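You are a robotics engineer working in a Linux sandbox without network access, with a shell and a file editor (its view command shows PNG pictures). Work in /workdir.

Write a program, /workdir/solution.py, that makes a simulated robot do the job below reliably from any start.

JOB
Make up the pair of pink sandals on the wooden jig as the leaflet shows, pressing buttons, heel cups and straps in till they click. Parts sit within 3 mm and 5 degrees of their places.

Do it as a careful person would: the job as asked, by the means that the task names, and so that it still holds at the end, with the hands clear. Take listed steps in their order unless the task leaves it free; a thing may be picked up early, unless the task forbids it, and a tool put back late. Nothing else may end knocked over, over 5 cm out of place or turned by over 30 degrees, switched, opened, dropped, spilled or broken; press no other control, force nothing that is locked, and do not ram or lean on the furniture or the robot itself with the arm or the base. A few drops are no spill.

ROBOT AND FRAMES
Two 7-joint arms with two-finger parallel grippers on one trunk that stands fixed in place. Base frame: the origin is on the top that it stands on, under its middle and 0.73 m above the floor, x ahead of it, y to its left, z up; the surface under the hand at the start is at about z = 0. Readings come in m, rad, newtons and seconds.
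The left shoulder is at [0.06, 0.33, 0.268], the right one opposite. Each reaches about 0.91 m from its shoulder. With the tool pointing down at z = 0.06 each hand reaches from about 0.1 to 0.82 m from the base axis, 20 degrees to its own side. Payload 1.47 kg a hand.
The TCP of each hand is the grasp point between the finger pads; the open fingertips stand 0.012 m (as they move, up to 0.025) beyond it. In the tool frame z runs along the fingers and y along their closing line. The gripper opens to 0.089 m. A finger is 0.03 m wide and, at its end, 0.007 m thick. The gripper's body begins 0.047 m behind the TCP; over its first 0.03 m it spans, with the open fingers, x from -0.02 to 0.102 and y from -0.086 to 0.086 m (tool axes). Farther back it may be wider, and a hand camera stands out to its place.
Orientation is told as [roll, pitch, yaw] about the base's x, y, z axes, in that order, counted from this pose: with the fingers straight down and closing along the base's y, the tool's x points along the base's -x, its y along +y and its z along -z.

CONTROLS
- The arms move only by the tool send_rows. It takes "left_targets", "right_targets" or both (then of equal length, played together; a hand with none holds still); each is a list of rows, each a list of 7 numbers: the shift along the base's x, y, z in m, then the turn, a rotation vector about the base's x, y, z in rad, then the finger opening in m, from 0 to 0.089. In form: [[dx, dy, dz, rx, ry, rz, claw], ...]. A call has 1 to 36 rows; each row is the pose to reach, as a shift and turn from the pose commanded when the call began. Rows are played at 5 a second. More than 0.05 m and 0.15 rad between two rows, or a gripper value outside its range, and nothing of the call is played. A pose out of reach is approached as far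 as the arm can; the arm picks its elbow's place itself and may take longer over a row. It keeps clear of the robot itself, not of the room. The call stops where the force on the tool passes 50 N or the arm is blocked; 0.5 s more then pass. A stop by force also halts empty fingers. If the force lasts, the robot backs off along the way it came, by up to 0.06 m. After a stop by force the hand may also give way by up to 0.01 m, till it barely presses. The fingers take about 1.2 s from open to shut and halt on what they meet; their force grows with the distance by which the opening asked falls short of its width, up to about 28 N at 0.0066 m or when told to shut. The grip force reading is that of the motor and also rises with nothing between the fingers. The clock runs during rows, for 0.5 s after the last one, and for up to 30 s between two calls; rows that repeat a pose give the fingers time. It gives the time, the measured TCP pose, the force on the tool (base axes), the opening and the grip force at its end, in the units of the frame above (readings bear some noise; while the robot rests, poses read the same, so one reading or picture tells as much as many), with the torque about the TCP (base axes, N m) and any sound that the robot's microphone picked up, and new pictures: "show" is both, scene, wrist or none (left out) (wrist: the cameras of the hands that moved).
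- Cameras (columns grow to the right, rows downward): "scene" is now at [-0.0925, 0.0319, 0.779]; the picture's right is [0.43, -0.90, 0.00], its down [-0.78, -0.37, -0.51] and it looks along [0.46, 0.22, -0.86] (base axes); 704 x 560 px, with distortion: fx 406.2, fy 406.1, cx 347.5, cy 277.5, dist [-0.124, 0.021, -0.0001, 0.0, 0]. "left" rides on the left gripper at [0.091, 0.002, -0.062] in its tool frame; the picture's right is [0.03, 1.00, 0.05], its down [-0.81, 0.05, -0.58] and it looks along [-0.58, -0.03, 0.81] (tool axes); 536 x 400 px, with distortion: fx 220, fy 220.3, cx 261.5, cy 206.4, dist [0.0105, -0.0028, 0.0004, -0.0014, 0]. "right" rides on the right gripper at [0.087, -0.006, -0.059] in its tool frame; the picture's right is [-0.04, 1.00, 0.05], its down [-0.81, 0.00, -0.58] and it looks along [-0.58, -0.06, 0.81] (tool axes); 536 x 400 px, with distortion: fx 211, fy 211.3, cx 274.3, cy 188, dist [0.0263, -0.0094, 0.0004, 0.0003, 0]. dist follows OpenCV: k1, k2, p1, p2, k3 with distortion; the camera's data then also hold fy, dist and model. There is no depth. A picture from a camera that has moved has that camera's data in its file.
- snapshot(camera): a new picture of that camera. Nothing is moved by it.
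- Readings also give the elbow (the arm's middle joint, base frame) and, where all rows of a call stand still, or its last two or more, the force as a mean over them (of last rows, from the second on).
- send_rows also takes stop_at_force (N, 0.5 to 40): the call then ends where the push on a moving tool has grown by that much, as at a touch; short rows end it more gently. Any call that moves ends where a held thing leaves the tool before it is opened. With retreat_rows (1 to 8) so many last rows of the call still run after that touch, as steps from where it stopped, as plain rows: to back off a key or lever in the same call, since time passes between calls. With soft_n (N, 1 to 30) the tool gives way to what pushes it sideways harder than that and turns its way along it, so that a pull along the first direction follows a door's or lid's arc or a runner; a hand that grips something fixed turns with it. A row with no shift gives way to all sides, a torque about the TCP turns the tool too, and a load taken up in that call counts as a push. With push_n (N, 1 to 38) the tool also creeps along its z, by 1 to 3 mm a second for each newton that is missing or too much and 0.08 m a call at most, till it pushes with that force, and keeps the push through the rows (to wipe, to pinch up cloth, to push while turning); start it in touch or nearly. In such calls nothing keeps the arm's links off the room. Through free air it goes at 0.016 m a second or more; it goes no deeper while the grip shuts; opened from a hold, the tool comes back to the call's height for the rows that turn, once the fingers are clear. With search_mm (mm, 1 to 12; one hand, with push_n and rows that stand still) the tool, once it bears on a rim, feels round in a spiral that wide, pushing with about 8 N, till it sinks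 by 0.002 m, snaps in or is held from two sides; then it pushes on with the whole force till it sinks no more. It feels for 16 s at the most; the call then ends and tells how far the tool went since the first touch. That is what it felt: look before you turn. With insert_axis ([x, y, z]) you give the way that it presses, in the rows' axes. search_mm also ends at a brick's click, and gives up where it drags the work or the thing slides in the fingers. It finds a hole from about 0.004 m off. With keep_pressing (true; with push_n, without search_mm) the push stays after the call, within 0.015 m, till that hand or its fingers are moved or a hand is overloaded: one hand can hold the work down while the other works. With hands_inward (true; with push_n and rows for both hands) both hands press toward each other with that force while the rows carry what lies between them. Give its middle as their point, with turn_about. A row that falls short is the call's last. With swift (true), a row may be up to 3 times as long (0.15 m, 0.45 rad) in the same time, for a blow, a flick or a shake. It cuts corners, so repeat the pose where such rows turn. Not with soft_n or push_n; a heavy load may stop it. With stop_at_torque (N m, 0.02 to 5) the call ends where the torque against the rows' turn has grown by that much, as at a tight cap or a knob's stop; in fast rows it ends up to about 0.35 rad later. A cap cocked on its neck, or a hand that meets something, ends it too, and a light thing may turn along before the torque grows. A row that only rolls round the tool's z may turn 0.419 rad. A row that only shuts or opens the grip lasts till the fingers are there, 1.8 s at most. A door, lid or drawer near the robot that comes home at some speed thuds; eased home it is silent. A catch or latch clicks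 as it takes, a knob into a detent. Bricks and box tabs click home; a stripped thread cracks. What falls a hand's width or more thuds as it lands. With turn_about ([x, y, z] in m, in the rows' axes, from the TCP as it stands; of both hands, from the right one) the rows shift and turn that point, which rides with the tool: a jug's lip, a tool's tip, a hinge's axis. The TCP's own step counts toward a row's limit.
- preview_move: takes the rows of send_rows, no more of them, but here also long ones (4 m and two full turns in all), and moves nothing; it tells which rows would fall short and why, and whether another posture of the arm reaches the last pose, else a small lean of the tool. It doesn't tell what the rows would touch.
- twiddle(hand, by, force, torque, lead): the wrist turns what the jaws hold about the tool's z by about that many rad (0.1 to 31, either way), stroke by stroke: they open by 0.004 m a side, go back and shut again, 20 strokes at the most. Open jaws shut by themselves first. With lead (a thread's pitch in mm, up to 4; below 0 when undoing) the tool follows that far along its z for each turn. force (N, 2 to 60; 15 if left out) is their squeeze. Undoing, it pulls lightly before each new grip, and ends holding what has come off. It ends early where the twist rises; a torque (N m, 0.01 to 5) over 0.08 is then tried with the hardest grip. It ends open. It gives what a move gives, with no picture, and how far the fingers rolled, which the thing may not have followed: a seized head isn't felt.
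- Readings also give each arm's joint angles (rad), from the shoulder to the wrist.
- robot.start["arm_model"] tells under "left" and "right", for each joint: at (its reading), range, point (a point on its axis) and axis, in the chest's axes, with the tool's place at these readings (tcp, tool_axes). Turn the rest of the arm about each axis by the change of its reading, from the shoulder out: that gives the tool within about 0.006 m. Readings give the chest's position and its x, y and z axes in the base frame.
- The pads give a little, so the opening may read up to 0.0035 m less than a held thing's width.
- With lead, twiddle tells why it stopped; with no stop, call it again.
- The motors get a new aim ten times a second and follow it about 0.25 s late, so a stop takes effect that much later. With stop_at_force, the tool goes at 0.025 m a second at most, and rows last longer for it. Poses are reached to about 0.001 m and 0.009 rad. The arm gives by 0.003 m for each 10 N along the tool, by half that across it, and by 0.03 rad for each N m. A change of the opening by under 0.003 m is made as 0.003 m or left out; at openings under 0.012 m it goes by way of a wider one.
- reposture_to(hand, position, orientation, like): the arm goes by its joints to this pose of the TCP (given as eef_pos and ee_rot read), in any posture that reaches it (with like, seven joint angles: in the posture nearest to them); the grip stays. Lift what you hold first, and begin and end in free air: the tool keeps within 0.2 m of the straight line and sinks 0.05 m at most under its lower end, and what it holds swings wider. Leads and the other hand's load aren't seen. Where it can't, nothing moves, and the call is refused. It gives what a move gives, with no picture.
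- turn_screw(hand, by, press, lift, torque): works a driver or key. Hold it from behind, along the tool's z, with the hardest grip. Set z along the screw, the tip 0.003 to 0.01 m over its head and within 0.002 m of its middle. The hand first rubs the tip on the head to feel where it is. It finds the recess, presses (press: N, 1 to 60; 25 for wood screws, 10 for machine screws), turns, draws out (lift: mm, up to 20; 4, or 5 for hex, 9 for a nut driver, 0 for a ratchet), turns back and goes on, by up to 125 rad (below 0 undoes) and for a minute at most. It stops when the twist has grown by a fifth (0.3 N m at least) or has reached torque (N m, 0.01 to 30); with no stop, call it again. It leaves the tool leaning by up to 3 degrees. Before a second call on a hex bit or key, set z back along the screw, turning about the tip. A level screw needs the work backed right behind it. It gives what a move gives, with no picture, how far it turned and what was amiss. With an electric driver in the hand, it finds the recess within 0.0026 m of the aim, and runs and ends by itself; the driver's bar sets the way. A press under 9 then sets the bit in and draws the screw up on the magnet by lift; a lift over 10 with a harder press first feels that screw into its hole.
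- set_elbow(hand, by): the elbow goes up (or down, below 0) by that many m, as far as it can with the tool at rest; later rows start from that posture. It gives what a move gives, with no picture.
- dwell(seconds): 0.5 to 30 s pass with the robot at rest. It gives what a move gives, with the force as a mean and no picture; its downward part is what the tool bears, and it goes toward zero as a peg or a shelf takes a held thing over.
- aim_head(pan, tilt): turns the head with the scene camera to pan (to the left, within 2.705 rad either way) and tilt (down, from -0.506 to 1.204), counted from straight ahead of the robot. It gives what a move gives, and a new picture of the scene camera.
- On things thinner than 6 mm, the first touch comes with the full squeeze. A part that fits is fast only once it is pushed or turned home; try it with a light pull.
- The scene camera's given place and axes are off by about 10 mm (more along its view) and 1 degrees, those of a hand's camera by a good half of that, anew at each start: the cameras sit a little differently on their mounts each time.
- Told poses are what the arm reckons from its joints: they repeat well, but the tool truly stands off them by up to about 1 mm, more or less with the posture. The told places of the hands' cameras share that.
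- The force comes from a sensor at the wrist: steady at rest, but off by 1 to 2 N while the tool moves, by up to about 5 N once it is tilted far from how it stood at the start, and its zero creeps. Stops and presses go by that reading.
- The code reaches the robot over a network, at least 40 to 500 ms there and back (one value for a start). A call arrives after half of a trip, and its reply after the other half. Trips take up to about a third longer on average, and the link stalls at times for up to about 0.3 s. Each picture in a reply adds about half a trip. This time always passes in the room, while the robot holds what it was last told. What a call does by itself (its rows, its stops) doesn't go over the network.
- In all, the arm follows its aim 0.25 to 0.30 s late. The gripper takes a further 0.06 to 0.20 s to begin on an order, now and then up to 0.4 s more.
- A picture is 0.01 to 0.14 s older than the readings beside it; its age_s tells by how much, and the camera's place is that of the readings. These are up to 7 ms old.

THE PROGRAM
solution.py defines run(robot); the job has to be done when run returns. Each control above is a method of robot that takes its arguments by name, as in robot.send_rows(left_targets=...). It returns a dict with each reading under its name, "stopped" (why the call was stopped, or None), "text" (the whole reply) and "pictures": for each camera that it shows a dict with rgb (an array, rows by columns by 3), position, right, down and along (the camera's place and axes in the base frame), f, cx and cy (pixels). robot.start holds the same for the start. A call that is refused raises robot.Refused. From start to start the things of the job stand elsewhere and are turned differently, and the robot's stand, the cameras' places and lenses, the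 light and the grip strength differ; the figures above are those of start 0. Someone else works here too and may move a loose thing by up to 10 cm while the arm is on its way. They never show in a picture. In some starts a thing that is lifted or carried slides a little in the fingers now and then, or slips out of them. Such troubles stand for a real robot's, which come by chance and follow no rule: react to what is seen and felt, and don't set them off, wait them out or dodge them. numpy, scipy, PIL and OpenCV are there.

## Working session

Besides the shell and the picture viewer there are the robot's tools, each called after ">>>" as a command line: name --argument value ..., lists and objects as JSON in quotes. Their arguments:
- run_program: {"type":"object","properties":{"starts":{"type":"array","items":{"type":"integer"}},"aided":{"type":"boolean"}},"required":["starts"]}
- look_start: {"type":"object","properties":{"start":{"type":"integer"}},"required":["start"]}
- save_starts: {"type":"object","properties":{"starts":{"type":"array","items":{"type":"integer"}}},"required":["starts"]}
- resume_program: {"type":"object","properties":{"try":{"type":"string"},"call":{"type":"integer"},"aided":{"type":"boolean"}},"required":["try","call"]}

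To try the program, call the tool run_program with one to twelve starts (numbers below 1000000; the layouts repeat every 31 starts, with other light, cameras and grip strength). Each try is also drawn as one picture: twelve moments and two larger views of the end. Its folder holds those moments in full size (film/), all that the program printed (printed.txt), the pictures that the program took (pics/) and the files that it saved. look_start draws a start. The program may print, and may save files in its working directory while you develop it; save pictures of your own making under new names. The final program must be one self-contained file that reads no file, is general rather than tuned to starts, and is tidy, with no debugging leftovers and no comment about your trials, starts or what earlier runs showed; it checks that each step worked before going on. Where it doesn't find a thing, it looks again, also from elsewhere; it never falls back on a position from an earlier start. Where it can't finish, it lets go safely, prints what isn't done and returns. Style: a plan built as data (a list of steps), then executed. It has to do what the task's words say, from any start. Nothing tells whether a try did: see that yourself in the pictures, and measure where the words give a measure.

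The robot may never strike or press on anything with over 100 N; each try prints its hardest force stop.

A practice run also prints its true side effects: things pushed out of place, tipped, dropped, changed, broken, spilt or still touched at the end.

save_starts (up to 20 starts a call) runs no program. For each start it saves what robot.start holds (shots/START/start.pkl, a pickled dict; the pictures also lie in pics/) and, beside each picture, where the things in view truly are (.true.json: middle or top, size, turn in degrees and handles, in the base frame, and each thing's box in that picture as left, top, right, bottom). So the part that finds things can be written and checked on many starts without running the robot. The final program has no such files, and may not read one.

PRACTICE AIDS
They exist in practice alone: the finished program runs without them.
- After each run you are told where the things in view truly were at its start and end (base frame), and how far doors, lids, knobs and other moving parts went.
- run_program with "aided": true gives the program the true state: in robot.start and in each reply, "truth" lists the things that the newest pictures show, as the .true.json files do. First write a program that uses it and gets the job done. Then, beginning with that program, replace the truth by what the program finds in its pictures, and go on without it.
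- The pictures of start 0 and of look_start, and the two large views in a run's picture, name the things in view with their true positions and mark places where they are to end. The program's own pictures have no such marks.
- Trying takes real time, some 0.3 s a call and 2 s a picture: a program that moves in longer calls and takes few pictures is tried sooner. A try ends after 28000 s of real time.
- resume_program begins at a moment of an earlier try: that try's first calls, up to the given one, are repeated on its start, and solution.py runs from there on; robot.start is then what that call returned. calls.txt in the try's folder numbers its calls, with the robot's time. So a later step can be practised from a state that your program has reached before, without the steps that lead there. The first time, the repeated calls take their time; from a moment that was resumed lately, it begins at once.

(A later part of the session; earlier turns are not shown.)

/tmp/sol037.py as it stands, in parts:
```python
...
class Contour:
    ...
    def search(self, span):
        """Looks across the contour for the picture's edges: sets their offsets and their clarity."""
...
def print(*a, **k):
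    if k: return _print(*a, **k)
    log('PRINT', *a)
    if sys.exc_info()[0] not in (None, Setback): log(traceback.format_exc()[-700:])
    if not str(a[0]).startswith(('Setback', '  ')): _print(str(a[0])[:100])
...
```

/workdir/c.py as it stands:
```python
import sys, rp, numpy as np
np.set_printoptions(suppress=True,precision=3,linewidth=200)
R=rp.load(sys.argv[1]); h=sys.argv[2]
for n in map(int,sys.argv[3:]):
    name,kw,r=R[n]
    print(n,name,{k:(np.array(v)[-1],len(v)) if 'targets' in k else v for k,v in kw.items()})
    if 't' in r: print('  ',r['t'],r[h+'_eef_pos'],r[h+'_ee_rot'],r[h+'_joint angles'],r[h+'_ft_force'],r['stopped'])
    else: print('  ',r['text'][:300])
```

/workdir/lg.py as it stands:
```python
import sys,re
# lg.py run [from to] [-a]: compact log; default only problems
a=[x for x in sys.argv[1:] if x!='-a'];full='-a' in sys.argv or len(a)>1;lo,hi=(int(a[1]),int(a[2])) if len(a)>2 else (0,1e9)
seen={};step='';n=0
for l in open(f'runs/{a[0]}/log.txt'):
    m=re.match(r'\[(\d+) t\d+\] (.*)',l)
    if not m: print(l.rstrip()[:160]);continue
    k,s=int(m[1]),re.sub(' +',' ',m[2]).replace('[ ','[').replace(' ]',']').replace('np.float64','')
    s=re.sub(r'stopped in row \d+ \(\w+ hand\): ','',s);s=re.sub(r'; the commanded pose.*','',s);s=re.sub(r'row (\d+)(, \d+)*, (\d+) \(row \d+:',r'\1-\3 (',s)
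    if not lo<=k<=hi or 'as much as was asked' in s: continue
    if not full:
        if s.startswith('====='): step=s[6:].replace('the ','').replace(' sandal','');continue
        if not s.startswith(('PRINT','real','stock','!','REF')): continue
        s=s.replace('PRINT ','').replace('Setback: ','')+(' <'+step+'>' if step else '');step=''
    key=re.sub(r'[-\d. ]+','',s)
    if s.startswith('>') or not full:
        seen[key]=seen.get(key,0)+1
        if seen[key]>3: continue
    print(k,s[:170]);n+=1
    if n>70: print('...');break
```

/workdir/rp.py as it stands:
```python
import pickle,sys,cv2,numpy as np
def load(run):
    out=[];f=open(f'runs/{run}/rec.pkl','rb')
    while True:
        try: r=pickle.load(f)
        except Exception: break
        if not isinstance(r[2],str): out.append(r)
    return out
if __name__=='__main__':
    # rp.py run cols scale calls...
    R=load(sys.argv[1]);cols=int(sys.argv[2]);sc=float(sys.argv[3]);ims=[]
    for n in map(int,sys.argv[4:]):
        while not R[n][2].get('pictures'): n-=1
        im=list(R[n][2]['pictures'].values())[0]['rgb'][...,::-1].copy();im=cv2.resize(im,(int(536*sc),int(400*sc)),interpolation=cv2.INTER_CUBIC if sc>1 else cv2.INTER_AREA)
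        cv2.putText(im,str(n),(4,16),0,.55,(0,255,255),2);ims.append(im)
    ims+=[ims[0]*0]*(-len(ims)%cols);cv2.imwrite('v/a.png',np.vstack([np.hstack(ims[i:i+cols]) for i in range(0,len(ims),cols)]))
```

View /workdir/v/a.png

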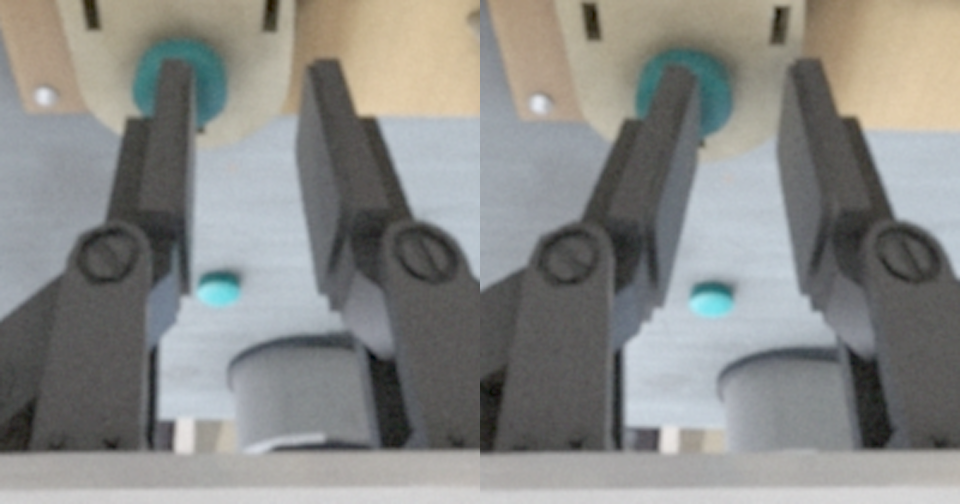

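```bash
cd /workdir; cat > dev/cyc4.py <<'E'
import numpy as np
np.set_printoptions(suppress=True, precision=1)
def run(robot):
    def go(a, c, **k): return robot.send_rows(left_targets=[[*map(float, p), c] for p in a], **k)
    Z = np.array([0, 0, 1., 0, 0, 0]); up = np.array([.0065,-.0055,.0165,-.019,-.02,0]); HOME=np.array([.2945,.1071,.0796])
    r = go([.008 * Z], 0.); L=.16; c=.02
    y=-(.0135*np.cos(L)+.025*np.sin(L)); z=-(.0135*np.sin(L)-.025*np.cos(L))-.02426+.0005
    home = HOME + (-.113*y,y,z)
    r = go([np.r_[home + [0, 0, .008] - r['left_eef_pos'], L*s*.994, L*s*.113, 0] for s in (.5,1,1,1)], c)
    r = go([np.r_[home - [0, 0, .002] - r['left_eef_pos'], 0, 0, 0]], c, show='wrist')
    print((r['left_eef_pos'] - home) * 1000)
    r = go([-.0025 * Z], c)
    for k in (2, 2, 1, 1, .7, -2.7, -4) + (4,-4)*4:
        r = go([-up * k / 8,-up * k / 4], c, show='wrist' if k==.7 else 'none')
        print((r['left_eef_pos'] - home) * 1000, r['left_ft_force'], r['left_wrist_torque'], r['left_width'], r.get('heard'), r['stopped'])
        if r['stopped']: break
    r = go([.02 * Z], c)
E
cp dev/cyc4.py solution.py
```

```text
(no output)
```

>>> resume_program --try "037_start117" --call 414

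```text
start 117: the program ran to its end; ended at 570 s after 8 calls; force stops 1, the hardest at 146 N; side effects: the hand isn't clear of sa pad0 l; picture: runs/048_start117/film.png
truly, at the start (base frame, m): left black outsole middle [0.263, 0.208, 0.013], turned 0.0 degrees; left cork midsole middle [0.242, 0.339, 0.001], turned 6.0 degrees; left cream footbed middle [0.223, 0.425, -0.001], turned 11.0 degrees; right black outsole middle [0.21, -0.148, 0.013], turned -165.0 degrees; right cork midsole middle [0.337, -0.218, 0.001], turned 3.0 degrees; right cream footbed middle [0.277, -0.343, -0.001], turned -8.0 degrees; teal cushion button middle [0.09, 0.209, -0.001], turned -120.0 degrees; teal cushion button middle [0.11, 0.074, -0.001], turned -11.0 degrees; pink heel cup middle [0.419, 0.252, 0.02], turned 6.0 degrees; pink buckle strap middle [0.488, 0.489, 0.004], turned -176.0 degrees; pink flower strap middle [0.552, 0.355, 0.005], turned -22.0 degrees; teal cushion button middle [0.112, -0.004, -0.001], turned 53.0 degrees; teal cushion button middle [0.167, -0.003, -0.001], turned -141.0 degrees; pink heel cup middle [0.554, -0.262, 0.016], turned -79.0 degrees; pink buckle strap middle [0.656, -0.293, 0.004], turned -180.0 degrees; pink flower strap middle [0.369, -0.098, 0.005], turned -31.0 degrees
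truly, at the end (base frame, m): left black outsole middle [0.354, 0.113, 0.027], turned 6.0 degrees; left cork midsole middle [0.354, 0.113, 0.025], turned 6.0 degrees; left cream footbed middle [0.354, 0.113, 0.036], turned 6.0 degrees; right black outsole middle [0.366, -0.007, 0.027], turned 6.0 degrees; right cork midsole middle [0.366, -0.007, 0.025], turned 6.0 degrees; right cream footbed middle [0.367, -0.007, 0.036], turned 6.0 degrees; teal cushion button middle [0.295, 0.107, 0.046], turned -49.0 degrees; teal cushion button middle [0.11, 0.074, -0.001], turned -11.0 degrees; pink heel cup middle [0.419, 0.252, 0.02], turned 6.0 degrees; pink buckle strap middle [0.488, 0.489, 0.004], turned -176.0 degrees; teal cushion button middle [0.112, -0.004, -0.001], turned 53.0 degrees; teal cushion button middle [0.167, -0.003, -0.001], turned -141.0 degrees; pink heel cup middle [0.554, -0.262, 0.016], turned -79.0 degrees; pink buckle strap middle [0.656, -0.293, 0.004], turned -180.0 degrees; pink flower strap middle [0.369, -0.098, 0.005], turned -31.0 degrees; sandal leaflet middle [0.593, 0.078, 0.12], turned -84.0 degrees
[ 0.4  0.2 -2.3]
[ 0.   0.3 -5.2] [1.3, -1.6, 13.1] [0.37, 0.06, 0.03] 0.0204 None None
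[ 0.   0.2 -6.6] [3.4, -0.1, 27.0] [0.67, 0.03, 0.0] 0.0212 snap None
[ 3.1 -1.7 -6.3] [-2.6, -2.5, 5.0] [0.23, 0.15, 0.1] 0.0204 None stopped in row 1 (left hand): the force on the tool passed its limit at 146 N (the readings are from after the stop); the commanded pose is now the measured one
```

```bash
cd /workdir; sed -i 's/L=.16; c=.02/L=0.; c=.024/; s/\.0135\*/.0155*/g; s/(2, 2, 1, 1, .7, -2.7, -4) + (4,-4)\*4/(4.6, 1, 1, -2.6, -4) + (4.6,-4.6)*3/' dev/cyc4.py; cat >> dev/cyc4.py <<'E'
    r = go([np.r_[HOME + [0, 0, .008] - r['left_eef_pos'], 0, 0, 0]] * 4, 0.)
    r = go([np.r_[HOME - [0, 0, .0045] - r['left_eef_pos'], 0, 0, 0]], 0.)
    for k in (4,-4)*6:
        r = go([-up * k / 8,-up * k / 4], 0.)
        if r['stopped']: print('closed', r['stopped']); break
    r = go([.02 * Z], 0.)
E
cp dev/cyc4.py solution.py
```

```text
(no output)
```

>>> resume_program --try "037_start117" --call 414

```text
start 117: the program ran to its end; ended at 588 s after 21 calls; force stops 2, the hardest at 175 N; side effects: none; picture: runs/049_start117/film.png
truly, at the start (base frame, m): left black outsole middle [0.263, 0.208, 0.013], turned 0.0 degrees; left cork midsole middle [0.242, 0.339, 0.001], turned 6.0 degrees; left cream footbed middle [0.223, 0.425, -0.001], turned 11.0 degrees; right black outsole middle [0.21, -0.148, 0.013], turned -165.0 degrees; right cork midsole middle [0.337, -0.218, 0.001], turned 3.0 degrees; right cream footbed middle [0.277, -0.343, -0.001], turned -8.0 degrees; teal cushion button middle [0.09, 0.209, -0.001], turned -120.0 degrees; teal cushion button middle [0.11, 0.074, -0.001], turned -11.0 degrees; pink heel cup middle [0.419, 0.252, 0.02], turned 6.0 degrees; pink buckle strap middle [0.488, 0.489, 0.004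], turned -176.0 degrees; pink flower strap middle [0.552, 0.355, 0.005], turned -22.0 degrees; teal cushion button middle [0.112, -0.004, -0.001], turned 53.0 degrees; teal cushion button middle [0.167, -0.003, -0.001], turned -141.0 degrees; pink heel cup middle [0.554, -0.262, 0.016], turned -79.0 degrees; pink buckle strap middle [0.656, -0.293, 0.004], turned -180.0 degrees; pink flower strap middle [0.369, -0.098, 0.005], turned -31.0 degrees
truly, at the end (base frame, m): left black outsole middle [0.354, 0.113, 0.027], turned 6.0 degrees; left cork midsole middle [0.354, 0.112, 0.025], turned 6.0 degrees; left cream footbed middle [0.354, 0.112, 0.036], turned 6.0 degrees; right black outsole middle [0.366, -0.007, 0.027], turned 6.0 degrees; right cork midsole middle [0.366, -0.007, 0.025], turned 6.0 degrees; right cream footbed middle [0.367, -0.007, 0.036], turned 6.0 degrees; teal cushion button middle [0.295, 0.107, 0.046], turned -48.0 degrees; teal cushion button middle [0.11, 0.074, -0.001], turned -11.0 degrees; pink heel cup middle [0.419, 0.252, 0.02], turned 6.0 degrees; pink buckle strap middle [0.488, 0.489, 0.004], turned -176.0 degrees; teal cushion button middle [0.112, -0.004, -0.001], turned 53.0 degrees; teal cushion button middle [0.167, -0.003, -0.001], turned -141.0 degrees; pink heel cup middle [0.554, -0.262, 0.016], turned -79.0 degrees; pink buckle strap middle [0.656, -0.293, 0.004], turned -180.0 degrees; pink flower strap middle [0.369, -0.098, 0.005], turned -31.0 degrees; sandal leaflet middle [0.593, 0.078, 0.12], turned -84.0 degrees
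[ 0.2 -0.2 -1.5]
[-0.9  5.  -8.5] [4.4, 10.6, 30.3] [0.77, -0.02, 0.01] 0.0273 snap None
[ -3.5   3.  -18.2] [4.3, -2.5, 15.4] [0.03, -0.11, -0.07] 0.0269 None None
[ -3.7   3.2 -18.6] [4.4, -2.6, 22.9] [0.03, -0.22, -0.01] 0.0279 None None
[ -3.8   3.2 -17.2] [2.6, -2.2, 4.8] [0.1, -0.03, 0.04] 0.0256 None None
[ 0.1 -0.3 -4.3] [-0.6, -0.3, 0.1] [0.03, -0.08, 0.03] 0.0239 None None
[ -4.5   5.4 -15.8] [0.2, -1.3, 1.2] [0.01, 0.08, 0.02] 0.0304 None stopped in row 2 (left hand): the force on the tool passed its limit at 175 N (the readings are from after the stop); the commanded pose is now the measured one
closed stopped in row 2 (left hand): the force on the tool passed its limit at 70 N (the readings are from after the stop); the commanded pose is now the measured one
```

```bash
cd /workdir; cat > dev/cyc5.py <<'E'
import numpy as np
np.set_printoptions(suppress=True, precision=1)
def run(robot):
    def go(a, c, **k): return robot.send_rows(left_targets=[[*map(float, p), c] for p in a], **k)
    Z = np.array([0, 0, 1., 0, 0, 0]); up = np.array([.0065,-.0055,.0165,-.019,-.02,0]); home=np.array(robot.start['left_eef_pos']); c=.015
    for n,k in enumerate((1,1,1,.6,-3.2)+(3.2,-3.2)*8):
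        r = go([-up * k / 8,-up * k / 4], c)
        if n<7 or n>18 or r['stopped']: print(n,(r['left_eef_pos'] - home) * 1000, r['left_ft_force'], r['left_width'], r.get('heard'), r['stopped'])
        if r['stopped']: break
    r = go([0*Z], .035); r = go([.03 * Z], .035)
E
cp dev/cyc5.py solution.py; grep -h -B3 "heard: snap" runs/0{14,17,24}_*/log.txt | wc -l; python - <<'E'
import glob,re
for f in sorted(glob.glob('/workdir/runs/0[12][0-9]_*/log.txt')):
    kind=None;last=0;out=[];snap=False
    for l in open(f):
        if '=====' in l: kind=l.split('the ')[1].split(' of')[0];last=0
        if 'heard: snap' in l: snap=True
        m=re.search(r'\] press \[.*\] \[(.*)\]',l)
        if m:
            F=float(m[1].split()[-1])
            if snap: out.append(f'{kind[:3]}{last:.0f}-{F:.0f}')
            last=F;snap=False
    if out: print(f[14:-8],*out)
E
```

```text
619Traceback (most recent call last):
  File "<stdin>", line 5, in <module>
IndexError: list index out of range
```

>>> resume_program --try "037_start117" --call 405

```text
start 117: the program ran to its end; ended at 579 s after 23 calls; force stops 0; side effects: none; picture: runs/050_start117/film.png
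truly, at the start (base frame, m): left black outsole middle [0.263, 0.208, 0.013], turned 0.0 degrees; left cork midsole middle [0.242, 0.339, 0.001], turned 6.0 degrees; left cream footbed middle [0.223, 0.425, -0.001], turned 11.0 degrees; right black outsole middle [0.21, -0.148, 0.013], turned -165.0 degrees; right cork midsole middle [0.337, -0.218, 0.001], turned 3.0 degrees; right cream footbed middle [0.277, -0.343, -0.001], turned -8.0 degrees; teal cushion button middle [0.09, 0.209, -0.001], turned -120.0 degrees; teal cushion button middle [0.11, 0.074, -0.001], turned -11.0 degrees; pink heel cup middle [0.419, 0.252, 0.02], turned 6.0 degrees; pink buckle strap middle [0.488, 0.489, 0.004], turned -176.0 degrees; pink flower strap middle [0.552, 0.355, 0.005], turned -22.0 degrees; teal cushion button middle [0.112, -0.004, -0.001], turned 53.0 degrees; teal cushion button middle [0.167, -0.003, -0.001], turned -141.0 degrees; pink heel cup middle [0.554, -0.262, 0.016], turned -79.0 degrees; pink buckle strap middle [0.656, -0.293, 0.004], turned -180.0 degrees; pink flower strap middle [0.369, -0.098, 0.005], turned -31.0 degrees
truly, at the end (base frame, m): left black outsole middle [0.353, 0.113, 0.027], turned 6.0 degrees; left cork midsole middle [0.353, 0.114, 0.025], turned 6.0 degrees; left cream footbed middle [0.353, 0.114, 0.036], turned 6.0 degrees; right black outsole middle [0.366, -0.007, 0.027], turned 6.0 degrees; right cork midsole middle [0.366, -0.007, 0.025], turned 6.0 degrees; right cream footbed middle [0.367, -0.007, 0.036], turned 6.0 degrees; teal cushion button middle [0.294, 0.107, 0.047], turned -86.0 degrees; teal cushion button middle [0.11, 0.074, -0.001], turned -11.0 degrees; pink heel cup middle [0.419, 0.252, 0.02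], turned 6.0 degrees; pink buckle strap middle [0.488, 0.489, 0.004], turned -176.0 degrees; pink flower strap middle [0.552, 0.355, 0.005], turned -22.0 degrees; teal cushion button middle [0.112, -0.004, -0.001], turned 53.0 degrees; teal cushion button middle [0.167, -0.003, -0.001], turned -141.0 degrees; pink heel cup middle [0.554, -0.262, 0.016], turned -79.0 degrees; pink buckle strap middle [0.656, -0.293, 0.004], turned -180.0 degrees; pink flower strap middle [0.369, -0.098, 0.005], turned -31.0 degrees
0 [-1.5  1.4 -4. ] [-0.2, -0.5, 0.0] 0.0244 None None
1 [-2.3  2.4 -6.2] [0.1, -0.4, 5.1] 0.0244 None None
2 [-2.3  2.5 -6.6] [-0.2, 1.2, 12.7] 0.0244 None None
3 [-2.2  2.6 -6.7] [0.0, 1.2, 16.6] 0.0244 None None
4 [-0.4  0.8 -1.6] [-0.2, -0.9, -0.3] 0.0244 None None
5 [-2.3  2.6 -7.1] [-0.4, 1.4, 16.7] 0.0244 None None
6 [-0.3  0.8 -1.4] [0.2, -0.8, -0.1] 0.0244 None None
19 [-2.9  2.1 -6.9] [0.6, -1.0, 15.0] 0.0244 None None
20 [-0.9  0.7 -1.8] [0.3, -0.9, 0.3] 0.0244 None None
```

```bash
cd /workdir && python - <<'E'
import rp,numpy as np
R=rp.load('037_start117')
for n in range(355,436):
    name,kw,r=R[n]
    if name=='snapshot':
        print(n,[(np.round(np.array(k['centre'])*1000).astype(int).tolist(),{a:b for a,b in k.items() if a in('yaw','turn','turned','tilt')}) for k in r.get('truth',[]) if 'button' in k['name'] and k['centre'][0]>.18])
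    elif 't' in r and 390<n<412: print(n,r['t'],r['left_eef_pos'],r['left_width'],r['left_gripper_force'],r['left_ee_rot'][2],r['stopped'])
print([k for k in R[409][2]['truth'] if 'button' in k['name']][0])
E
```

```text
358 []
360 []
364 []
367 []
376 []
379 [([201, -75, 34], {'yaw': -112.0, 'tilt': 0})]
385 [([202, -76, -1], {'yaw': -111.0, 'tilt': 0})]
388 [([202, -76, -1], {'yaw': -111.0, 'tilt': 0})]
391 537.0 [0.2012, -0.0755, 0.0409] 0.0332 0.1 2.14 None
392 538.7 [0.2012, -0.0754, 0.0208] 0.0332 0.1 2.138 None
393 540.0 [0.2012, -0.0755, 0.0208] 0.0231 20.0 2.14 None
394 541.0 [0.2013, -0.0755, 0.0209] 0.0231 19.9 2.14 None
395 542.3 [0.2014, -0.0753, 0.0329] 0.0231 19.7 2.14 None
396 543.5 [0.201, -0.0751, 0.0554] 0.0231 20.0 2.138 None
397 [([201, -77, 34], {'yaw': -112.0, 'tilt': 1})]
399 546.7 [0.2939, 0.1067, 0.1003] 0.0231 19.3 -3.018 None
400 [([295, 106, 79], {'yaw': -47.0, 'tilt': 0})]
401 548.5 [0.2951, 0.106, 0.0785] 0.0231 19.5 -3.019 None
402 [([296, 106, 57], {'yaw': -47.0, 'tilt': 0})]
403 549.8 [0.2938, 0.1071, 0.0762] 0.0231 19.5 -3.021 None
404 550.7 [0.294, 0.107, 0.0765] 0.0231 20.2 -3.019 None
405 552.5 [0.2941, 0.106, 0.071] 0.0231 19.6 -3.021 stopped in row 4 (left hand): the force on the tool changed by as much as was asked; the commanded pose now lies on the row's line, as far along as the tool got
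406 553.5 [0.2941, 0.1061, 0.071] 0.0231 19.5 -3.019 None
407 554.8 [0.294, 0.1064, 0.0718] 0.0332 0.1 -3.028 None
408 556.9 [0.2938, 0.1063, 0.1212] 0.0332 0.1 -3.028 None
409 [([295, 107, 47], {'yaw': -49.0, 'tilt': 0})]
411 558.4 [0.294, 0.1063, 0.0894] 0.0 11.2 -3.028 None
422 [([292, 114, 54], {'yaw': -54.0, 'tilt': 8})]
431 [([292, 114, 54], {'yaw': -54.0, 'tilt': 8})]
434 [([292, 114, 54], {'yaw': -54.0, 'tilt': 8}), ([373, 115, 78], {'yaw': 25.0, 'tilt': 1})]
{'name': 'teal cushion button', 'centre': [0.295, 0.107, 0.047], 'size': [0.023, 0.023, 0.01], 'yaw': -49.0, 'tilt': 0, 'foot_top_z': [0.042, 0.052]}
```

```bash
cd /workdir; python - <<'E'
import glob,re
for f in sorted(glob.glob('/workdir/runs/0[12][0-9]_*/log.txt')):
    kind=None;last=0;out=[];snap=False
    for l in open(f):
        if '=====' in l and 'the ' in l: kind=l.split('the ')[1].split(' of')[0];last=0
        if 'heard: snap' in l: snap=True
        m=re.search(r'\] press .*\[.*\] \[(.*)\]',l)
        if m and kind:
            F=float(m[1].split()[-1])
            if snap: out.append(f'{kind[:3]}{last:.0f}-{F:.0f}')
            last=F;snap=False
    if out: print(f[14:-8],*out)
print()
import collections
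C=collections.Counter();FF=collections.defaultdict(list)
for f in sorted(glob.glob('/workdir/runs/03[2-7]_*/log.txt')):
    n=0;kind=None
    for l in open(f):
        if '=====' in l or 'real' in l:
            if n: C[kind,n]+=1
            kind=l.split('the ')[1].split(' of')[0] if 'the ' in l else None;n=0
        m=re.search(r'\] press .*\[.*\] \[(.*)\]',l)
        if m:
            n+=1
            if n==1: FF[kind].append(float(m[1].split()[-1]))
import numpy as np
print(sorted(C.items()));print({k:np.percentile(v,[0,10,50,90,100]).round() for k,v in FF.items()})
E
```

```text
014_start34 but21-28 but9-12 but15-20 but20-26 hee19-26 hee20-26 buc26-31 buc20-26
017_start34 but16-19 but9-11 but14-20 but21-26 hee19-26 hee20-25 buc28-31 buc15-21 flo9-13 flo14-19
017_start39 but20-26 but19-24 but16-19 but14-18 hee20-26 hee15-19 buc20-24 buc28-29 flo14-17 flo20-29
017_start43 but8-15 but21-27 but22-28 but20-24 hee19-26 hee23-27 buc15-20
017_start56 but14-19 but22-26 but14-20 but20-25 hee16-14 hee14-15 buc14-19 buc21-27 flo12-17 flo17-20
024_start100 but16-21 but14-19 but22-28 but19-25 hee15-17 hee20-26 buc14-19 buc21-26 flo14-18 flo15-18
024_start120 but9-13 but20-26 but21-26 but15-17 hee13-18 hee25-30 buc20-25 buc25-32 flo11-18
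024_start93 but15-20 but22-25 but8-14 but15-22 hee22-25 hee13-18 buc15-18 buc21-27 flo14-19 flo14-18
024_start94 but10-14 but20-24 but18-24 but21-25 hee11-16 hee14-2 buc20-24 buc20-26 flo18-23 flo18-25
024_start95 but12-16 but27-31 but22-25 but20-25 hee22-27 hee15-20 buc16-18 buc24-28 flo15-19 flo19-26
024_start97 but12-15 but16-18 but14-19 but12-16 hee15-21 hee17-25 buc18-22 buc21-26 flo8-13 flo20-27
024_start98 but23-29 but13-18 but14-18 but14-19 hee21-26 hee24-30 buc19-24 buc25-29 flo20-26 flo12-16
024_start99 but23-25 but14-19 but22-25 but8-13 hee27-30 hee20-28 buc20-25 buc21-27 flo18-29 flo14-20

[(('buckle strap', 1), 30), (('button', 1), 74), (('button', 3), 1), (('flower strap', 1), 28), (('flower strap', 2), 1), (('heel cup', 1), 31), (('heel cup', 2), 2), (('heel cup', 3), 1)]
{'button': array([27., 28., 30., 32., 42.]), 'heel cup': array([18., 25., 27., 29., 31.]), 'buckle strap': array([28., 30., 31., 36., 38.]), 'flower strap': array([24., 28., 29., 32., 40.])}
```

```bash
cd /workdir && python lg.py 037_start145 838 882 | cut -c1-230; python c.py 037_start145 right 846 847 848 849 850 851 852 853 854 855 | cut -c1-330
```

```text
838  > hardest press of base, trunk or arm so far: 49 N
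838 ===== place the flower strap of the right sandal
838 transfer flower strap right True 1.109 [0.46 -0.22 0.02] [0.43 0.08 0.03] 0.057 0.464 0.096
839 route 0.32 None 0.0
840  > hardest press of base, trunk or arm so far: 49 N
841 route 0.32 None 0.007
842  > hardest press of base, trunk or arm so far: 49 N
843 confirm flower strap 0.708 115 [0.71 0.43 -0.06 -1.75 0.59 -3.7] vs truth [0.62 0.47 1.1] 0
845  > hardest press of base, trunk or arm so far: 49 N
846  > hardest press of base, trunk or arm so far: 49 N
847  > hardest press of base, trunk or arm so far: 49 N
847 down [0.38 0.16 0.12 3.84 -2.4 2.3] [0.3 -0.1 0.7]
848  > hardest press of base, trunk or arm so far: 49 N
849  > hardest press of base, trunk or arm so far: 49 N
849 grip 57.254 56.8 [0.1 -0.2 1.1]
850  > hardest press of base, trunk or arm so far: 49 N
851  > hardest press of base, trunk or arm so far: 49 N
852 held flower strap 0.604 0.631 [0.18 -0.5 0.31 0.09 -5.42 -2.49]
853  > right hand out of reach, approached as far as the arm can: row 1 | hardest press of base, trunk or arm so far: 49 N
854  > right hand would fall short: 8-10 ( joint 6, 7 at its end (1 is at the shoulder); short by 0.034 m and 0.0 rad; another posture of the arm reaches the last pose)
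855  > right hand would fall short: 16-20 ( joint 6, 7 at its end (1 is at the shoulder); short by 0.021 m and 0.035 rad; another posture of the arm reaches the last pose)
855 PRINT Setback: the right arm finds no way up
856 route 0.078 flower strap 0.017
857  > hardest press of base, trunk or arm so far: 49 N
858 held flower strap 0.613 0.627 [0.18 -0.47 0.3 0.27 -5.51 -3.59]
859  > hardest press of base, trunk or arm so far: 49 N
860  > hardest press of base, trunk or arm so far: 49 N
860 set -2.0 [0.13 -0.25 -0.29 -1.91 -2.4 -0.47] [0.9 0. 3.1]
861  > hardest press of base, trunk or arm so far: 49 N
862  > hardest press of base, trunk or arm so far: 49 N
863  > hardest press of base, trunk or arm so far: 49 N
864 confirm flower strap 0.694 124 [-0.38 -0.33 -0.1 -1.19 0.61 -1.04] vs truth [0.25 0.16 1.] 0
864 ===== place the flower strap of the right sandal
864 transfer flower strap right True 1.11 [0.46 -0.22 0.01] [0.43 0.08 0.03] 0.057 0.471 0.096
865  > right hand out of reach, approached as far as the arm can: row 1 | hardest press of base, trunk or arm so far: 49 N
866 route 0.102 None 0.02
867  > hardest press of base, trunk or arm so far: 49 N
868 confirm flower strap 0.704 119 [-0.15 0.06 -0.09 -0.47 1.23 4.73] vs truth [0.12 0.23 0.91] 0
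870  > hardest press of base, trunk or arm so far: 49 N
871  > hardest press of base, trunk or arm so far: 49 N
872  > hardest press of base, trunk or arm so far: 49 N
872 down [0.65 -0.22 0.13 2.74 2.92 1.52] [0.2 -0.1 0.7]
873  > hardest press of base, trunk or arm so far: 49 N
874  > hardest press of base, trunk or arm so far: 49 N
874 grip 57.254 56.8 [0.2 -0.3 1.]
875  > hardest press of base, trunk or arm so far: 49 N
876  > hardest press of base, trunk or arm so far: 49 N
877 held flower strap 0.621 0.648 [0.07 -0.39 0.23 1.18 -3.71 -3.52]
878  > right hand out of reach, approached as far as the arm can: row 1 | hardest press of base, trunk or arm so far: 49 N
879  > right hand would fall short: 8-10 ( joint 6, 7 at its end (1 is at the shoulder); short by 0.032 m and 0.0 rad; another posture of the arm reaches the last pose)
880  > right hand would fall short: 16-20 ( joint 6, 7 at its end (1 is at the shoulder); short by 0.011 m and 0.017 rad; another posture of the arm reaches the last pose)
880 PRINT Setback: the right arm finds no way up
881 route 0.078 flower strap 0.018
882  > hardest press of base, trunk or arm so far: 49 N
846 send_rows {'right_targets': (array([ 0.   , -0.   , -0.04 , -0.001, -0.003, -0.007,  0.067]), 4)}
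   1171.2 [0.4618, -0.2206, 0.0468] [0.0, 0.01, 3.1] [1.031, 0.874, -1.129, 1.929, -2.176, -1.002, 2.627] [0.2, -0.2, 0.6] None
847 send_rows {'right_targets': (array([-0.   , -0.   , -0.02 , -0.001,  0.001, -0.   ,  0.067]), 5), 'stop_at_force': 6}
   1172.9 [0.4619, -0.2205, 0.0269] [0.0, 0.01, 3.102] [1.007, 0.901, -1.091, 1.937, -2.142, -0.967, 2.601] [0.3, -0.1, 0.7] None
848 send_rows {'right_targets': (array([0.   , 0.   , 0.   , 0.   , 0.   , 0.   , 0.049]), 1)}
   1174.9 [0.4619, -0.2207, 0.0269] [0.0, 0.01, 3.102] [1.007, 0.899, -1.091, 1.937, -2.142, -0.967, 2.601] [0.2, -0.2, 1.1] None
849 send_rows {'right_targets': (array([0.   , 0.   , 0.   , 0.   , 0.   , 0.   , 0.049]), 1)}
   1175.8 [0.4619, -0.2207, 0.0269] [0.0, 0.01, 3.102] [1.007, 0.899, -1.091, 1.937, -2.142, -0.967, 2.599] [0.1, -0.2, 1.1] None
850 send_rows {'right_targets': (array([ 0.   , -0.   ,  0.012,  0.002, -0.001,  0.001,  0.049]), 3)}
   1177.9 [0.4615, -0.2206, 0.0388] [0.0, 0.01, 3.102] [1.023, 0.885, -1.115, 1.934, -2.161, -0.988, 2.615] [0.4, -0.3, 0.4] None
851 send_rows {'right_targets': (array([-0.   ,  0.   ,  0.023, -0.004,  0.002, -0.002,  0.049]), 2)}
   1179.0 [0.4611, -0.2208, 0.0626] [0.002, 0.007, 3.101] [1.051, 0.86, -1.162, 1.92, -2.203, -1.033, 2.644] [0.4, 0.0, 0.8] None
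852 snapshot {'camera': 'right'}
   taken
853 set_elbow {'hand': 'right', 'by': 0.06262940580742712}
   1180.6 [0.4611, -0.2211, 0.0618] [0.002, 0.005, 3.101] [0.775, 0.627, -0.716, 1.859, -2.611, -0.853, 2.978] [0.3, -0.2, 0.5] None
854 preview_move {'right_targets': (array([-0.033,  0.304,  0.03 ,  0.004, -0.003, -0.029,  0.049]), 10)}
   right hand would fall short: row 8, 9, 10 (row 8: joint 6, 7 at its end (1 is at the shoulder); short by 0.034 m and 0.0 rad; another posture of the arm reaches the last pose)
855 preview_move {'right_targets': (array([-0.033,  0.304,  0.03 ,  0.004, -0.003, -0.029,  0.049]), 20)}
   right hand would fall short: row 16, 17, 18, 19, 20 (row 16: joint 6, 7 at its end (1 is at the shoulder); short by 0.021 m and 0.035 rad; another posture of the arm reaches the last pose)
```

```bash
cd /workdir && sed -i "s/    if not lo<=k<=hi or/    s=re.sub(r'( \\\\| )?hardest press of base, trunk or arm so far: \\\\d+ N','',s)\n    if s.strip()=='>' or not lo<=k<=hi or/" lg.py; grep -o "^\[[0-9]*\|so far: [0-9]* N" runs/037_start145/log.txt | awk '/^\[/{n=$0;next} $0!=p{print n,$0;p=$0}'; grep -l "hardest press" runs/0*/log.txt; python lg.py 037_start145 283 336 | cut -c1-230; python c.py 037_start145 left $(seq 284 309) | grep -v "snapshot\|taken" | cut -c1-250
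```

```text
[756 so far: 49 N
runs/034_start108/log.txt
runs/037_start145/log.txt
286 confirm footbed 0.866 257 [-0.25 0.08 1.12 -0.01 0.51 -6.66] vs truth [-0.48 0.03 1.03] 0
286 seated 1.835 [-0.06 0.29 1.66 -0.01 0.5 -13.47]
286 ===== place the button of the left sandal
286 transfer button left False 5.165 [0.13 0.43 -0.] [0.22 -0.01 -0.01] 0.022 44.787 45.0
287 route 0.114 None 0.0
290 confirm button 0.948 24 [-0.11 -0.05 0.02 -0.03 -0.08 -0.] vs truth [-0. 0.61 0.86] 0
291  > left hand would fall short: 1-2 ( the arm would meet the robot's body; short by 0.007 m and 0.0 rad; no clear posture reaches the last pose from here; it does with the
291 PRINT Setback: the left arm can't get down to the button
291 ===== place the button of the left sandal
291 transfer button left False 5.452 [0.13 0.43 -0.] [0.37 -0.09 -0.01] 0.022 45.126 45.0
292 route 0.113 None 0.001
294 confirm button 0.906 24 [0.14 0.46 0.03 0.04 0.1 0.] vs truth [0.14 1.08 0.89] 0
298 down [0.15 -0.18 -0.04 2.06 -2.51 -1.76] [1.5 -3. -3.5]
300 grip 21.517 21.6 [1.6 -3.2 -3.6]
303 held button 0.913 0.925 [0.54 -0.14 0.19 -0.06 -2.2 -0.]
304 route 0.104 button 0.002
306 held button 0.59 0.838 [0.44 -0.1 0.17 -0.03 -1.82 -0.]
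307  > the left wrist leant on something, up to 35 N | the arm was blocked
307 PRINT Setback: the arm was blocked
308 route 0.116 button 0.0
310 route 0.117 button 0.005
312 held button 0.881 0.917 [0.66 -0.08 0.26 -0.04 -2.68 -0.]
314 set -0.732 [0.27 -0.69 0.49 4.32 3.63 1.46] [1.5 -3.1 -3.2]
318 confirm button 0.881 26 [0.18 -1.6 0.04 0.19 0.12 -0.] vs truth [0.32 0.47 0.93] 0
319 ===== place the button of the left sandal
319 transfer button left False 5.869 [0.13 0.43 -0.] [0.37 -0.09 -0.01] 0.022 45.001 45.0
320 route 0.118 None 0.003
322 confirm button 0.892 24 [0.13 -0.02 0.03 0.09 0.08 0.] vs truth [0.44 0.45 0.96] 0
326 down [0.59 -1.13 -0.94 -10.07 -1.4 -4.02] [0.7 -2.8 -3.7]
328 grip 21.517 21.6 [0.8 -2.9 -3.6]
331 held button 0.745 0.757 [0.27 -0.45 0.11 -0.22 -1.18 -0.]
332  > left hand would fall short: 18-23 ( the arm would meet the robot's body; short by 0.033 m and 0.035 rad; another posture of the arm reaches the last pose)
333  > left hand would fall short: 17-22 ( the arm would meet the robot's body; short by 0.032 m and 0.052 rad; another posture of the arm reaches the last pose)
333 PRINT Setback: the left arm finds no way up
334 route 0.055 button 0.004
336 held button 0.757 0.779 [0.21 -0.38 0.1 -0.13 -0.9 0.]
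284 send_rows {'left_targets': (array([0.   , 0.   , 0.   , 0.   , 0.   , 0.   , 0.061]), 1)}
   384.2 [0.368, 0.0863, 0.0517] [0.005, 0.003, -0.089] [1.049, 0.094, -0.372, 2.524, 0.063, 0.536, -2.606] [0.3, -0.5, 0.0] None
285 send_rows {'left_targets': (array([0.   , 0.   , 0.05 , 0.   , 0.   , 0.   , 0.061]), 7)}
   386.3 [0.3677, 0.0863, 0.1014] [0.002, 0.0, -0.087] [1.04, -0.049, -0.37, 2.498, -0.031, 0.691, -2.534] [0.4, -0.5, 0.0] None
287 preview_move {'left_targets': (array([-0.231,  0.339, -0.021, -1.133, -5.079,  1.66 ,  0.052]), 22)}
   every row is in reach
288 send_rows {'left_targets': (array([-0.019,  0.423, -0.018, -1.645, -2.157,  4.188,  0.052]), 36)}
   399.6 [0.3488, 0.5085, 0.0842] [0.005, 0.672, -1.213] [-0.047, -0.047, -0.161, 2.634, -0.909, 0.908, 2.426] [-0.6, 0.4, 1.9] None
289 send_rows {'left_targets': (array([-0.212, -0.083, -0.003,  0.082,  0.081,  0.865,  0.052]), 7)}
   401.7 [0.1371, 0.4247, 0.0809] [0.005, 0.775, -0.347] [0.024, -0.384, -0.225, 2.964, -0.449, 1.304, 2.929] [-1.5, 0.5, 1.6] None
291 preview_move {'left_targets': (array([ 0.   ,  0.   , -0.06 , -0.   ,  0.002, -0.001,  0.052]), 2)}
   left hand would fall short: row 1, 2 (row 1: the arm would meet the robot's body; short by 0.007 m and 0.0 rad; no clear posture reaches the last pose from here; it does with the tool turned by [-0.175, 0.07, 0.192] rad about the base axes)
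292 preview_move {'left_targets': (array([-0.014,  0.01 ,  0.   ,  0.017,  0.002, -3.676,  0.052]), 30)}
   every row is in reach
293 send_rows {'left_targets': (array([-0.014,  0.01 ,  0.   ,  0.017,  0.002, -3.676,  0.052]), 30)}
   415.0 [0.1232, 0.4344, 0.0806] [-0.007, 0.787, 2.253] [-2.297, 0.419, 0.515, 2.567, -2.944, -0.918, 0.332] [1.5, -2.9, -3.9] None
295 preview_move {'left_targets': (array([ 0.   , -0.   , -0.06 , -0.001, -0.001, -0.   ,  0.052]), 2)}
   every row is in reach
296 send_rows {'left_targets': (array([0.   , 0.   , 0.   , 0.   , 0.   , 0.   , 0.032]), 1)}
   416.6 [0.1231, 0.4351, 0.0805] [-0.009, 0.787, 2.246] [-2.293, 0.421, 0.517, 2.564, -2.946, -0.92, 0.333] [1.7, -3.1, -3.7] None
297 send_rows {'left_targets': (array([ 0.   , -0.   , -0.04 , -0.001, -0.001, -0.   ,  0.032]), 4)}
   418.1 [0.1234, 0.4354, 0.0407] [-0.009, 0.789, 2.246] [-2.164, 0.555, 0.365, 2.527, -2.943, -0.817, 0.279] [1.6, -3.0, -3.7] None
298 send_rows {'left_targets': (array([ 0.   , -0.   , -0.02 , -0.   , -0.   ,  0.   ,  0.032]), 4), 'stop_at_force': 6}
   419.6 [0.1236, 0.4352, 0.0212] [-0.009, 0.789, 2.246] [-2.051, 0.609, 0.229, 2.508, -2.883, -0.78, 0.183] [1.5, -3.0, -3.5] None
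299 send_rows {'left_targets': (array([0.   , 0.   , 0.   , 0.   , 0.   , 0.   , 0.014]), 1)}
   421.6 [0.1234, 0.4352, 0.0209] [-0.009, 0.787, 2.246] [-2.051, 0.611, 0.229, 2.508, -2.883, -0.778, 0.183] [1.5, -3.0, -3.5] None
300 send_rows {'left_targets': (array([0.   , 0.   , 0.   , 0.   , 0.   , 0.   , 0.014]), 1)}
   422.5 [0.1234, 0.4352, 0.0209] [-0.009, 0.787, 2.246] [-2.051, 0.611, 0.229, 2.508, -2.883, -0.778, 0.183] [1.6, -3.2, -3.6] None
301 send_rows {'left_targets': (array([-0.   , -0.   ,  0.012,  0.004, -0.001, -0.002,  0.014]), 2)}
   423.6 [0.1235, 0.4357, 0.033] [-0.009, 0.787, 2.246] [-2.051, 0.564, 0.232, 2.524, -2.876, -0.81, 0.185] [1.6, -3.1, -3.8] None
302 send_rows {'left_targets': (array([ 0.   ,  0.   ,  0.023, -0.004,  0.001,  0.002,  0.014]), 2)}
   424.6 [0.1232, 0.4354, 0.0563] [-0.009, 0.787, 2.246] [-2.047, 0.473, 0.234, 2.55, -2.861, -0.873, 0.187] [1.5, -2.9, -4.0] None
304 preview_move {'left_targets': (array([ 0.254, -0.523, -0.001,  0.003, -0.003, -1.734,  0.014]), 18)}
   every row is in reach
305 send_rows {'left_targets': (array([ 0.254, -0.523, -0.001,  0.003, -0.003, -1.734,  0.014]), 28)}
   431.7 [0.3768, -0.0874, 0.0554] [-0.009, 0.785, 0.515] [0.546, 1.415, 0.29, 0.564, -2.717, -1.52, 1.063] [-1.5, -0.7, -0.6] None
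307 send_rows {'left_targets': (array([-0.001,  0.001, -0.027,  0.003,  0.001, -0.001,  0.014]), 2)}
   433.2 [0.3777, -0.0873, 0.0363] [-0.014, 0.784, 0.513] [0.565, 1.499, 0.264, 0.454, -2.698, -1.543, 1.056] [-1.3, -0.7, -0.7] stopped in row 2 (left hand): the arm was blocked; the commanded pose is now the measured one
308 preview_move {'left_targets': (array([-0.256,  0.523,  0.018, -0.002,  0.004,  1.728,  0.014]), 18)}
   every row is in reach
309 send_rows {'left_targets': (array([-0.023,  0.064,  0.032,  0.   ,  0.001,  0.065,  0.014]), 3)}
   435.1 [0.3547, -0.023, 0.0696] [-0.016, 0.784, 0.574] [0.321, 1.005, 0.311, 1.344, -2.677, -1.223, 0.867] [-1.3, -0.9, -0.9] None
```

```bash
cd /workdir && cat > t58.py <<'E'
import rp,sys,glob,numpy as np
for d in sorted(glob.glob('runs/'+sys.argv[1])):
    R=rp.load(d[5:]);out=[]
    for h in ('left','right'):
        on=False
        for n,(name,kw,r) in enumerate(R):
            if isinstance(r,dict) and h+'_joint angles' in r:
                q=r[h+'_joint angles'];t=abs((q[4]+np.pi)%(2*np.pi)-np.pi)>1.8
                if t and not on: out.append(f'{h[0]}{n}:{name[:4]}')
                if on and not t: out[-1]+=f'-{n}'
                on=t
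    print(d[5:],*out,flush=True);del R
E
python t58.py '03[67]_*'; python lg.py 037_start145 745 770 | cut -c1-200;  python c.py 037_start145 left $(seq 748 757) | grep -v "snapshot\|taken" | cut -c1-250
```

```text
036_start111 l647:send-659
036_start112 l697:send
036_start113
036_start114
036_start115
036_start116
037_start117
037_start119
037_start121
037_start122
037_start144 l941:send-953
037_start145 l293:send-447 r680:send
746 held flower strap 0.524 0.597 [2.53 -0.11 0.6 2.22 -15.14 -57.7]
748 set -2.0 [0.26 -0.52 -0.38 1.73 -3.08 2.02] [0.1 0.6 0.6]
752 confirm flower strap 0.627 149 [-0.11 0.47 0. -0.7 -4.32 30.95] vs truth [0.83 -0.14 1.21] 88
752 transfer flower strap right False 3.633 [0.35 -0.06 0.] [0.35 -0.06 -0.] 0.057 59.764 30.0
753 route 0.33 None 0.001
755 route 0.32 None 0.025
756  > the right forearm leant on something, up to 49 N | the arm was blocked (forearm on something outside)
756 PRINT Setback: the arm was blocked (forearm on something outside)
756 ===== place the flower strap of the left sandal
756 transfer flower strap left False 3.888 [0.35 -0.06 0.] [0.27 -0.05 -0.] 0.057 29.764 60.0
757 route 0.32 None 0.011
760 route 0.32 None 0.005
762 confirm flower strap 0.643 140 [0.12 0.25 -0.06 0.33 -1.18 -3.23] vs truth [0.93 0.08 1.15] 88
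766 down [-0.12 -0.04 0.43 0.46 3.36 -3.67] [-1. 1. 1.6]
768 grip 57.254 49.3 [-1. 1. 1.6]
768 PRINT Setback: the fingers didn't close on the flower strap
748 send_rows {'left_targets': (array([-0.   ,  0.   , -0.009,  0.   , -0.001, -0.   ,  0.   ]), 7), 'stop_at_force': 3}
   1035.8 [0.3409, -0.0223, 0.0185] [0.002, 0.017, 2.559] [1.211, 0.333, -0.297, 2.332, 0.197, 0.482, 0.173] [0.1, 0.6, 0.6] stopped in row 7 (left hand): the force on the tool changed by as much as was asked; the commanded pose now lies on the row's
749 send_rows {'left_targets': (array([ 0.,  0.,  0.,  0., -0.,  0.,  0.]), 1)}
   1036.7 [0.3408, -0.0213, 0.0183] [0.002, 0.017, 2.559] [1.211, 0.332, -0.297, 2.335, 0.197, 0.48, 0.173] [0.3, 0.3, -0.2] None
750 send_rows {'left_targets': (array([0.   , 0.   , 0.   , 0.   , 0.   , 0.   , 0.014]), 1)}
   1038.0 [0.3408, -0.0213, 0.0182] [0.002, 0.015, 2.559] [1.211, 0.332, -0.297, 2.335, 0.197, 0.482, 0.173] [0.4, 0.5, -0.3] None
751 send_rows {'left_targets': (array([0.   , 0.   , 0.05 , 0.001, 0.001, 0.   , 0.014]), 6)}
   1039.8 [0.3403, -0.021, 0.0683] [0.002, 0.015, 2.559] [1.234, 0.197, -0.333, 2.328, 0.105, 0.613, 0.239] [0.3, 0.3, -0.3] None
753 preview_move {'left_targets': (array([-0.027,  0.606,  0.251, -0.002,  0.016,  1.681,  0.014]), 17)}
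   every row is in reach
754 send_rows {'left_targets': (array([-0.027,  0.606,  0.251, -0.002,  0.016,  1.681,  0.014]), 18)}
   1049.3 [0.3135, 0.5839, 0.3196] [0.003, 0.002, -2.044] [0.243, -0.632, -0.763, 2.157, -0.422, 1.478, 0.723] [0.3, 0.0, -0.1] None
755 preview_move {'right_targets': (array([ 0.038,  0.526, -0.243,  1.119,  0.31 ,  1.451,  0.087]), 16)}
   every row is in reach
756 send_rows {'right_targets': (array([ 0.038,  0.526, -0.243,  1.119,  0.31 ,  1.451,  0.087]), 17)}
   1053.5 [0.3135, 0.5842, 0.3198] [0.0, 0.0, -2.046] [0.262, -0.641, -0.775, 2.152, -0.433, 1.487, 0.731] [0.1, 0.3, 0.0] stopped in row 13 (right hand): the arm was blocked (forearm on something outside); the commanded pose is now the measured one
757 preview_move {'right_targets': (array([-0.191, -0.354,  0.151, -0.686,  0.014, -0.965,  0.087]), 11)}
   every row is in reach
```

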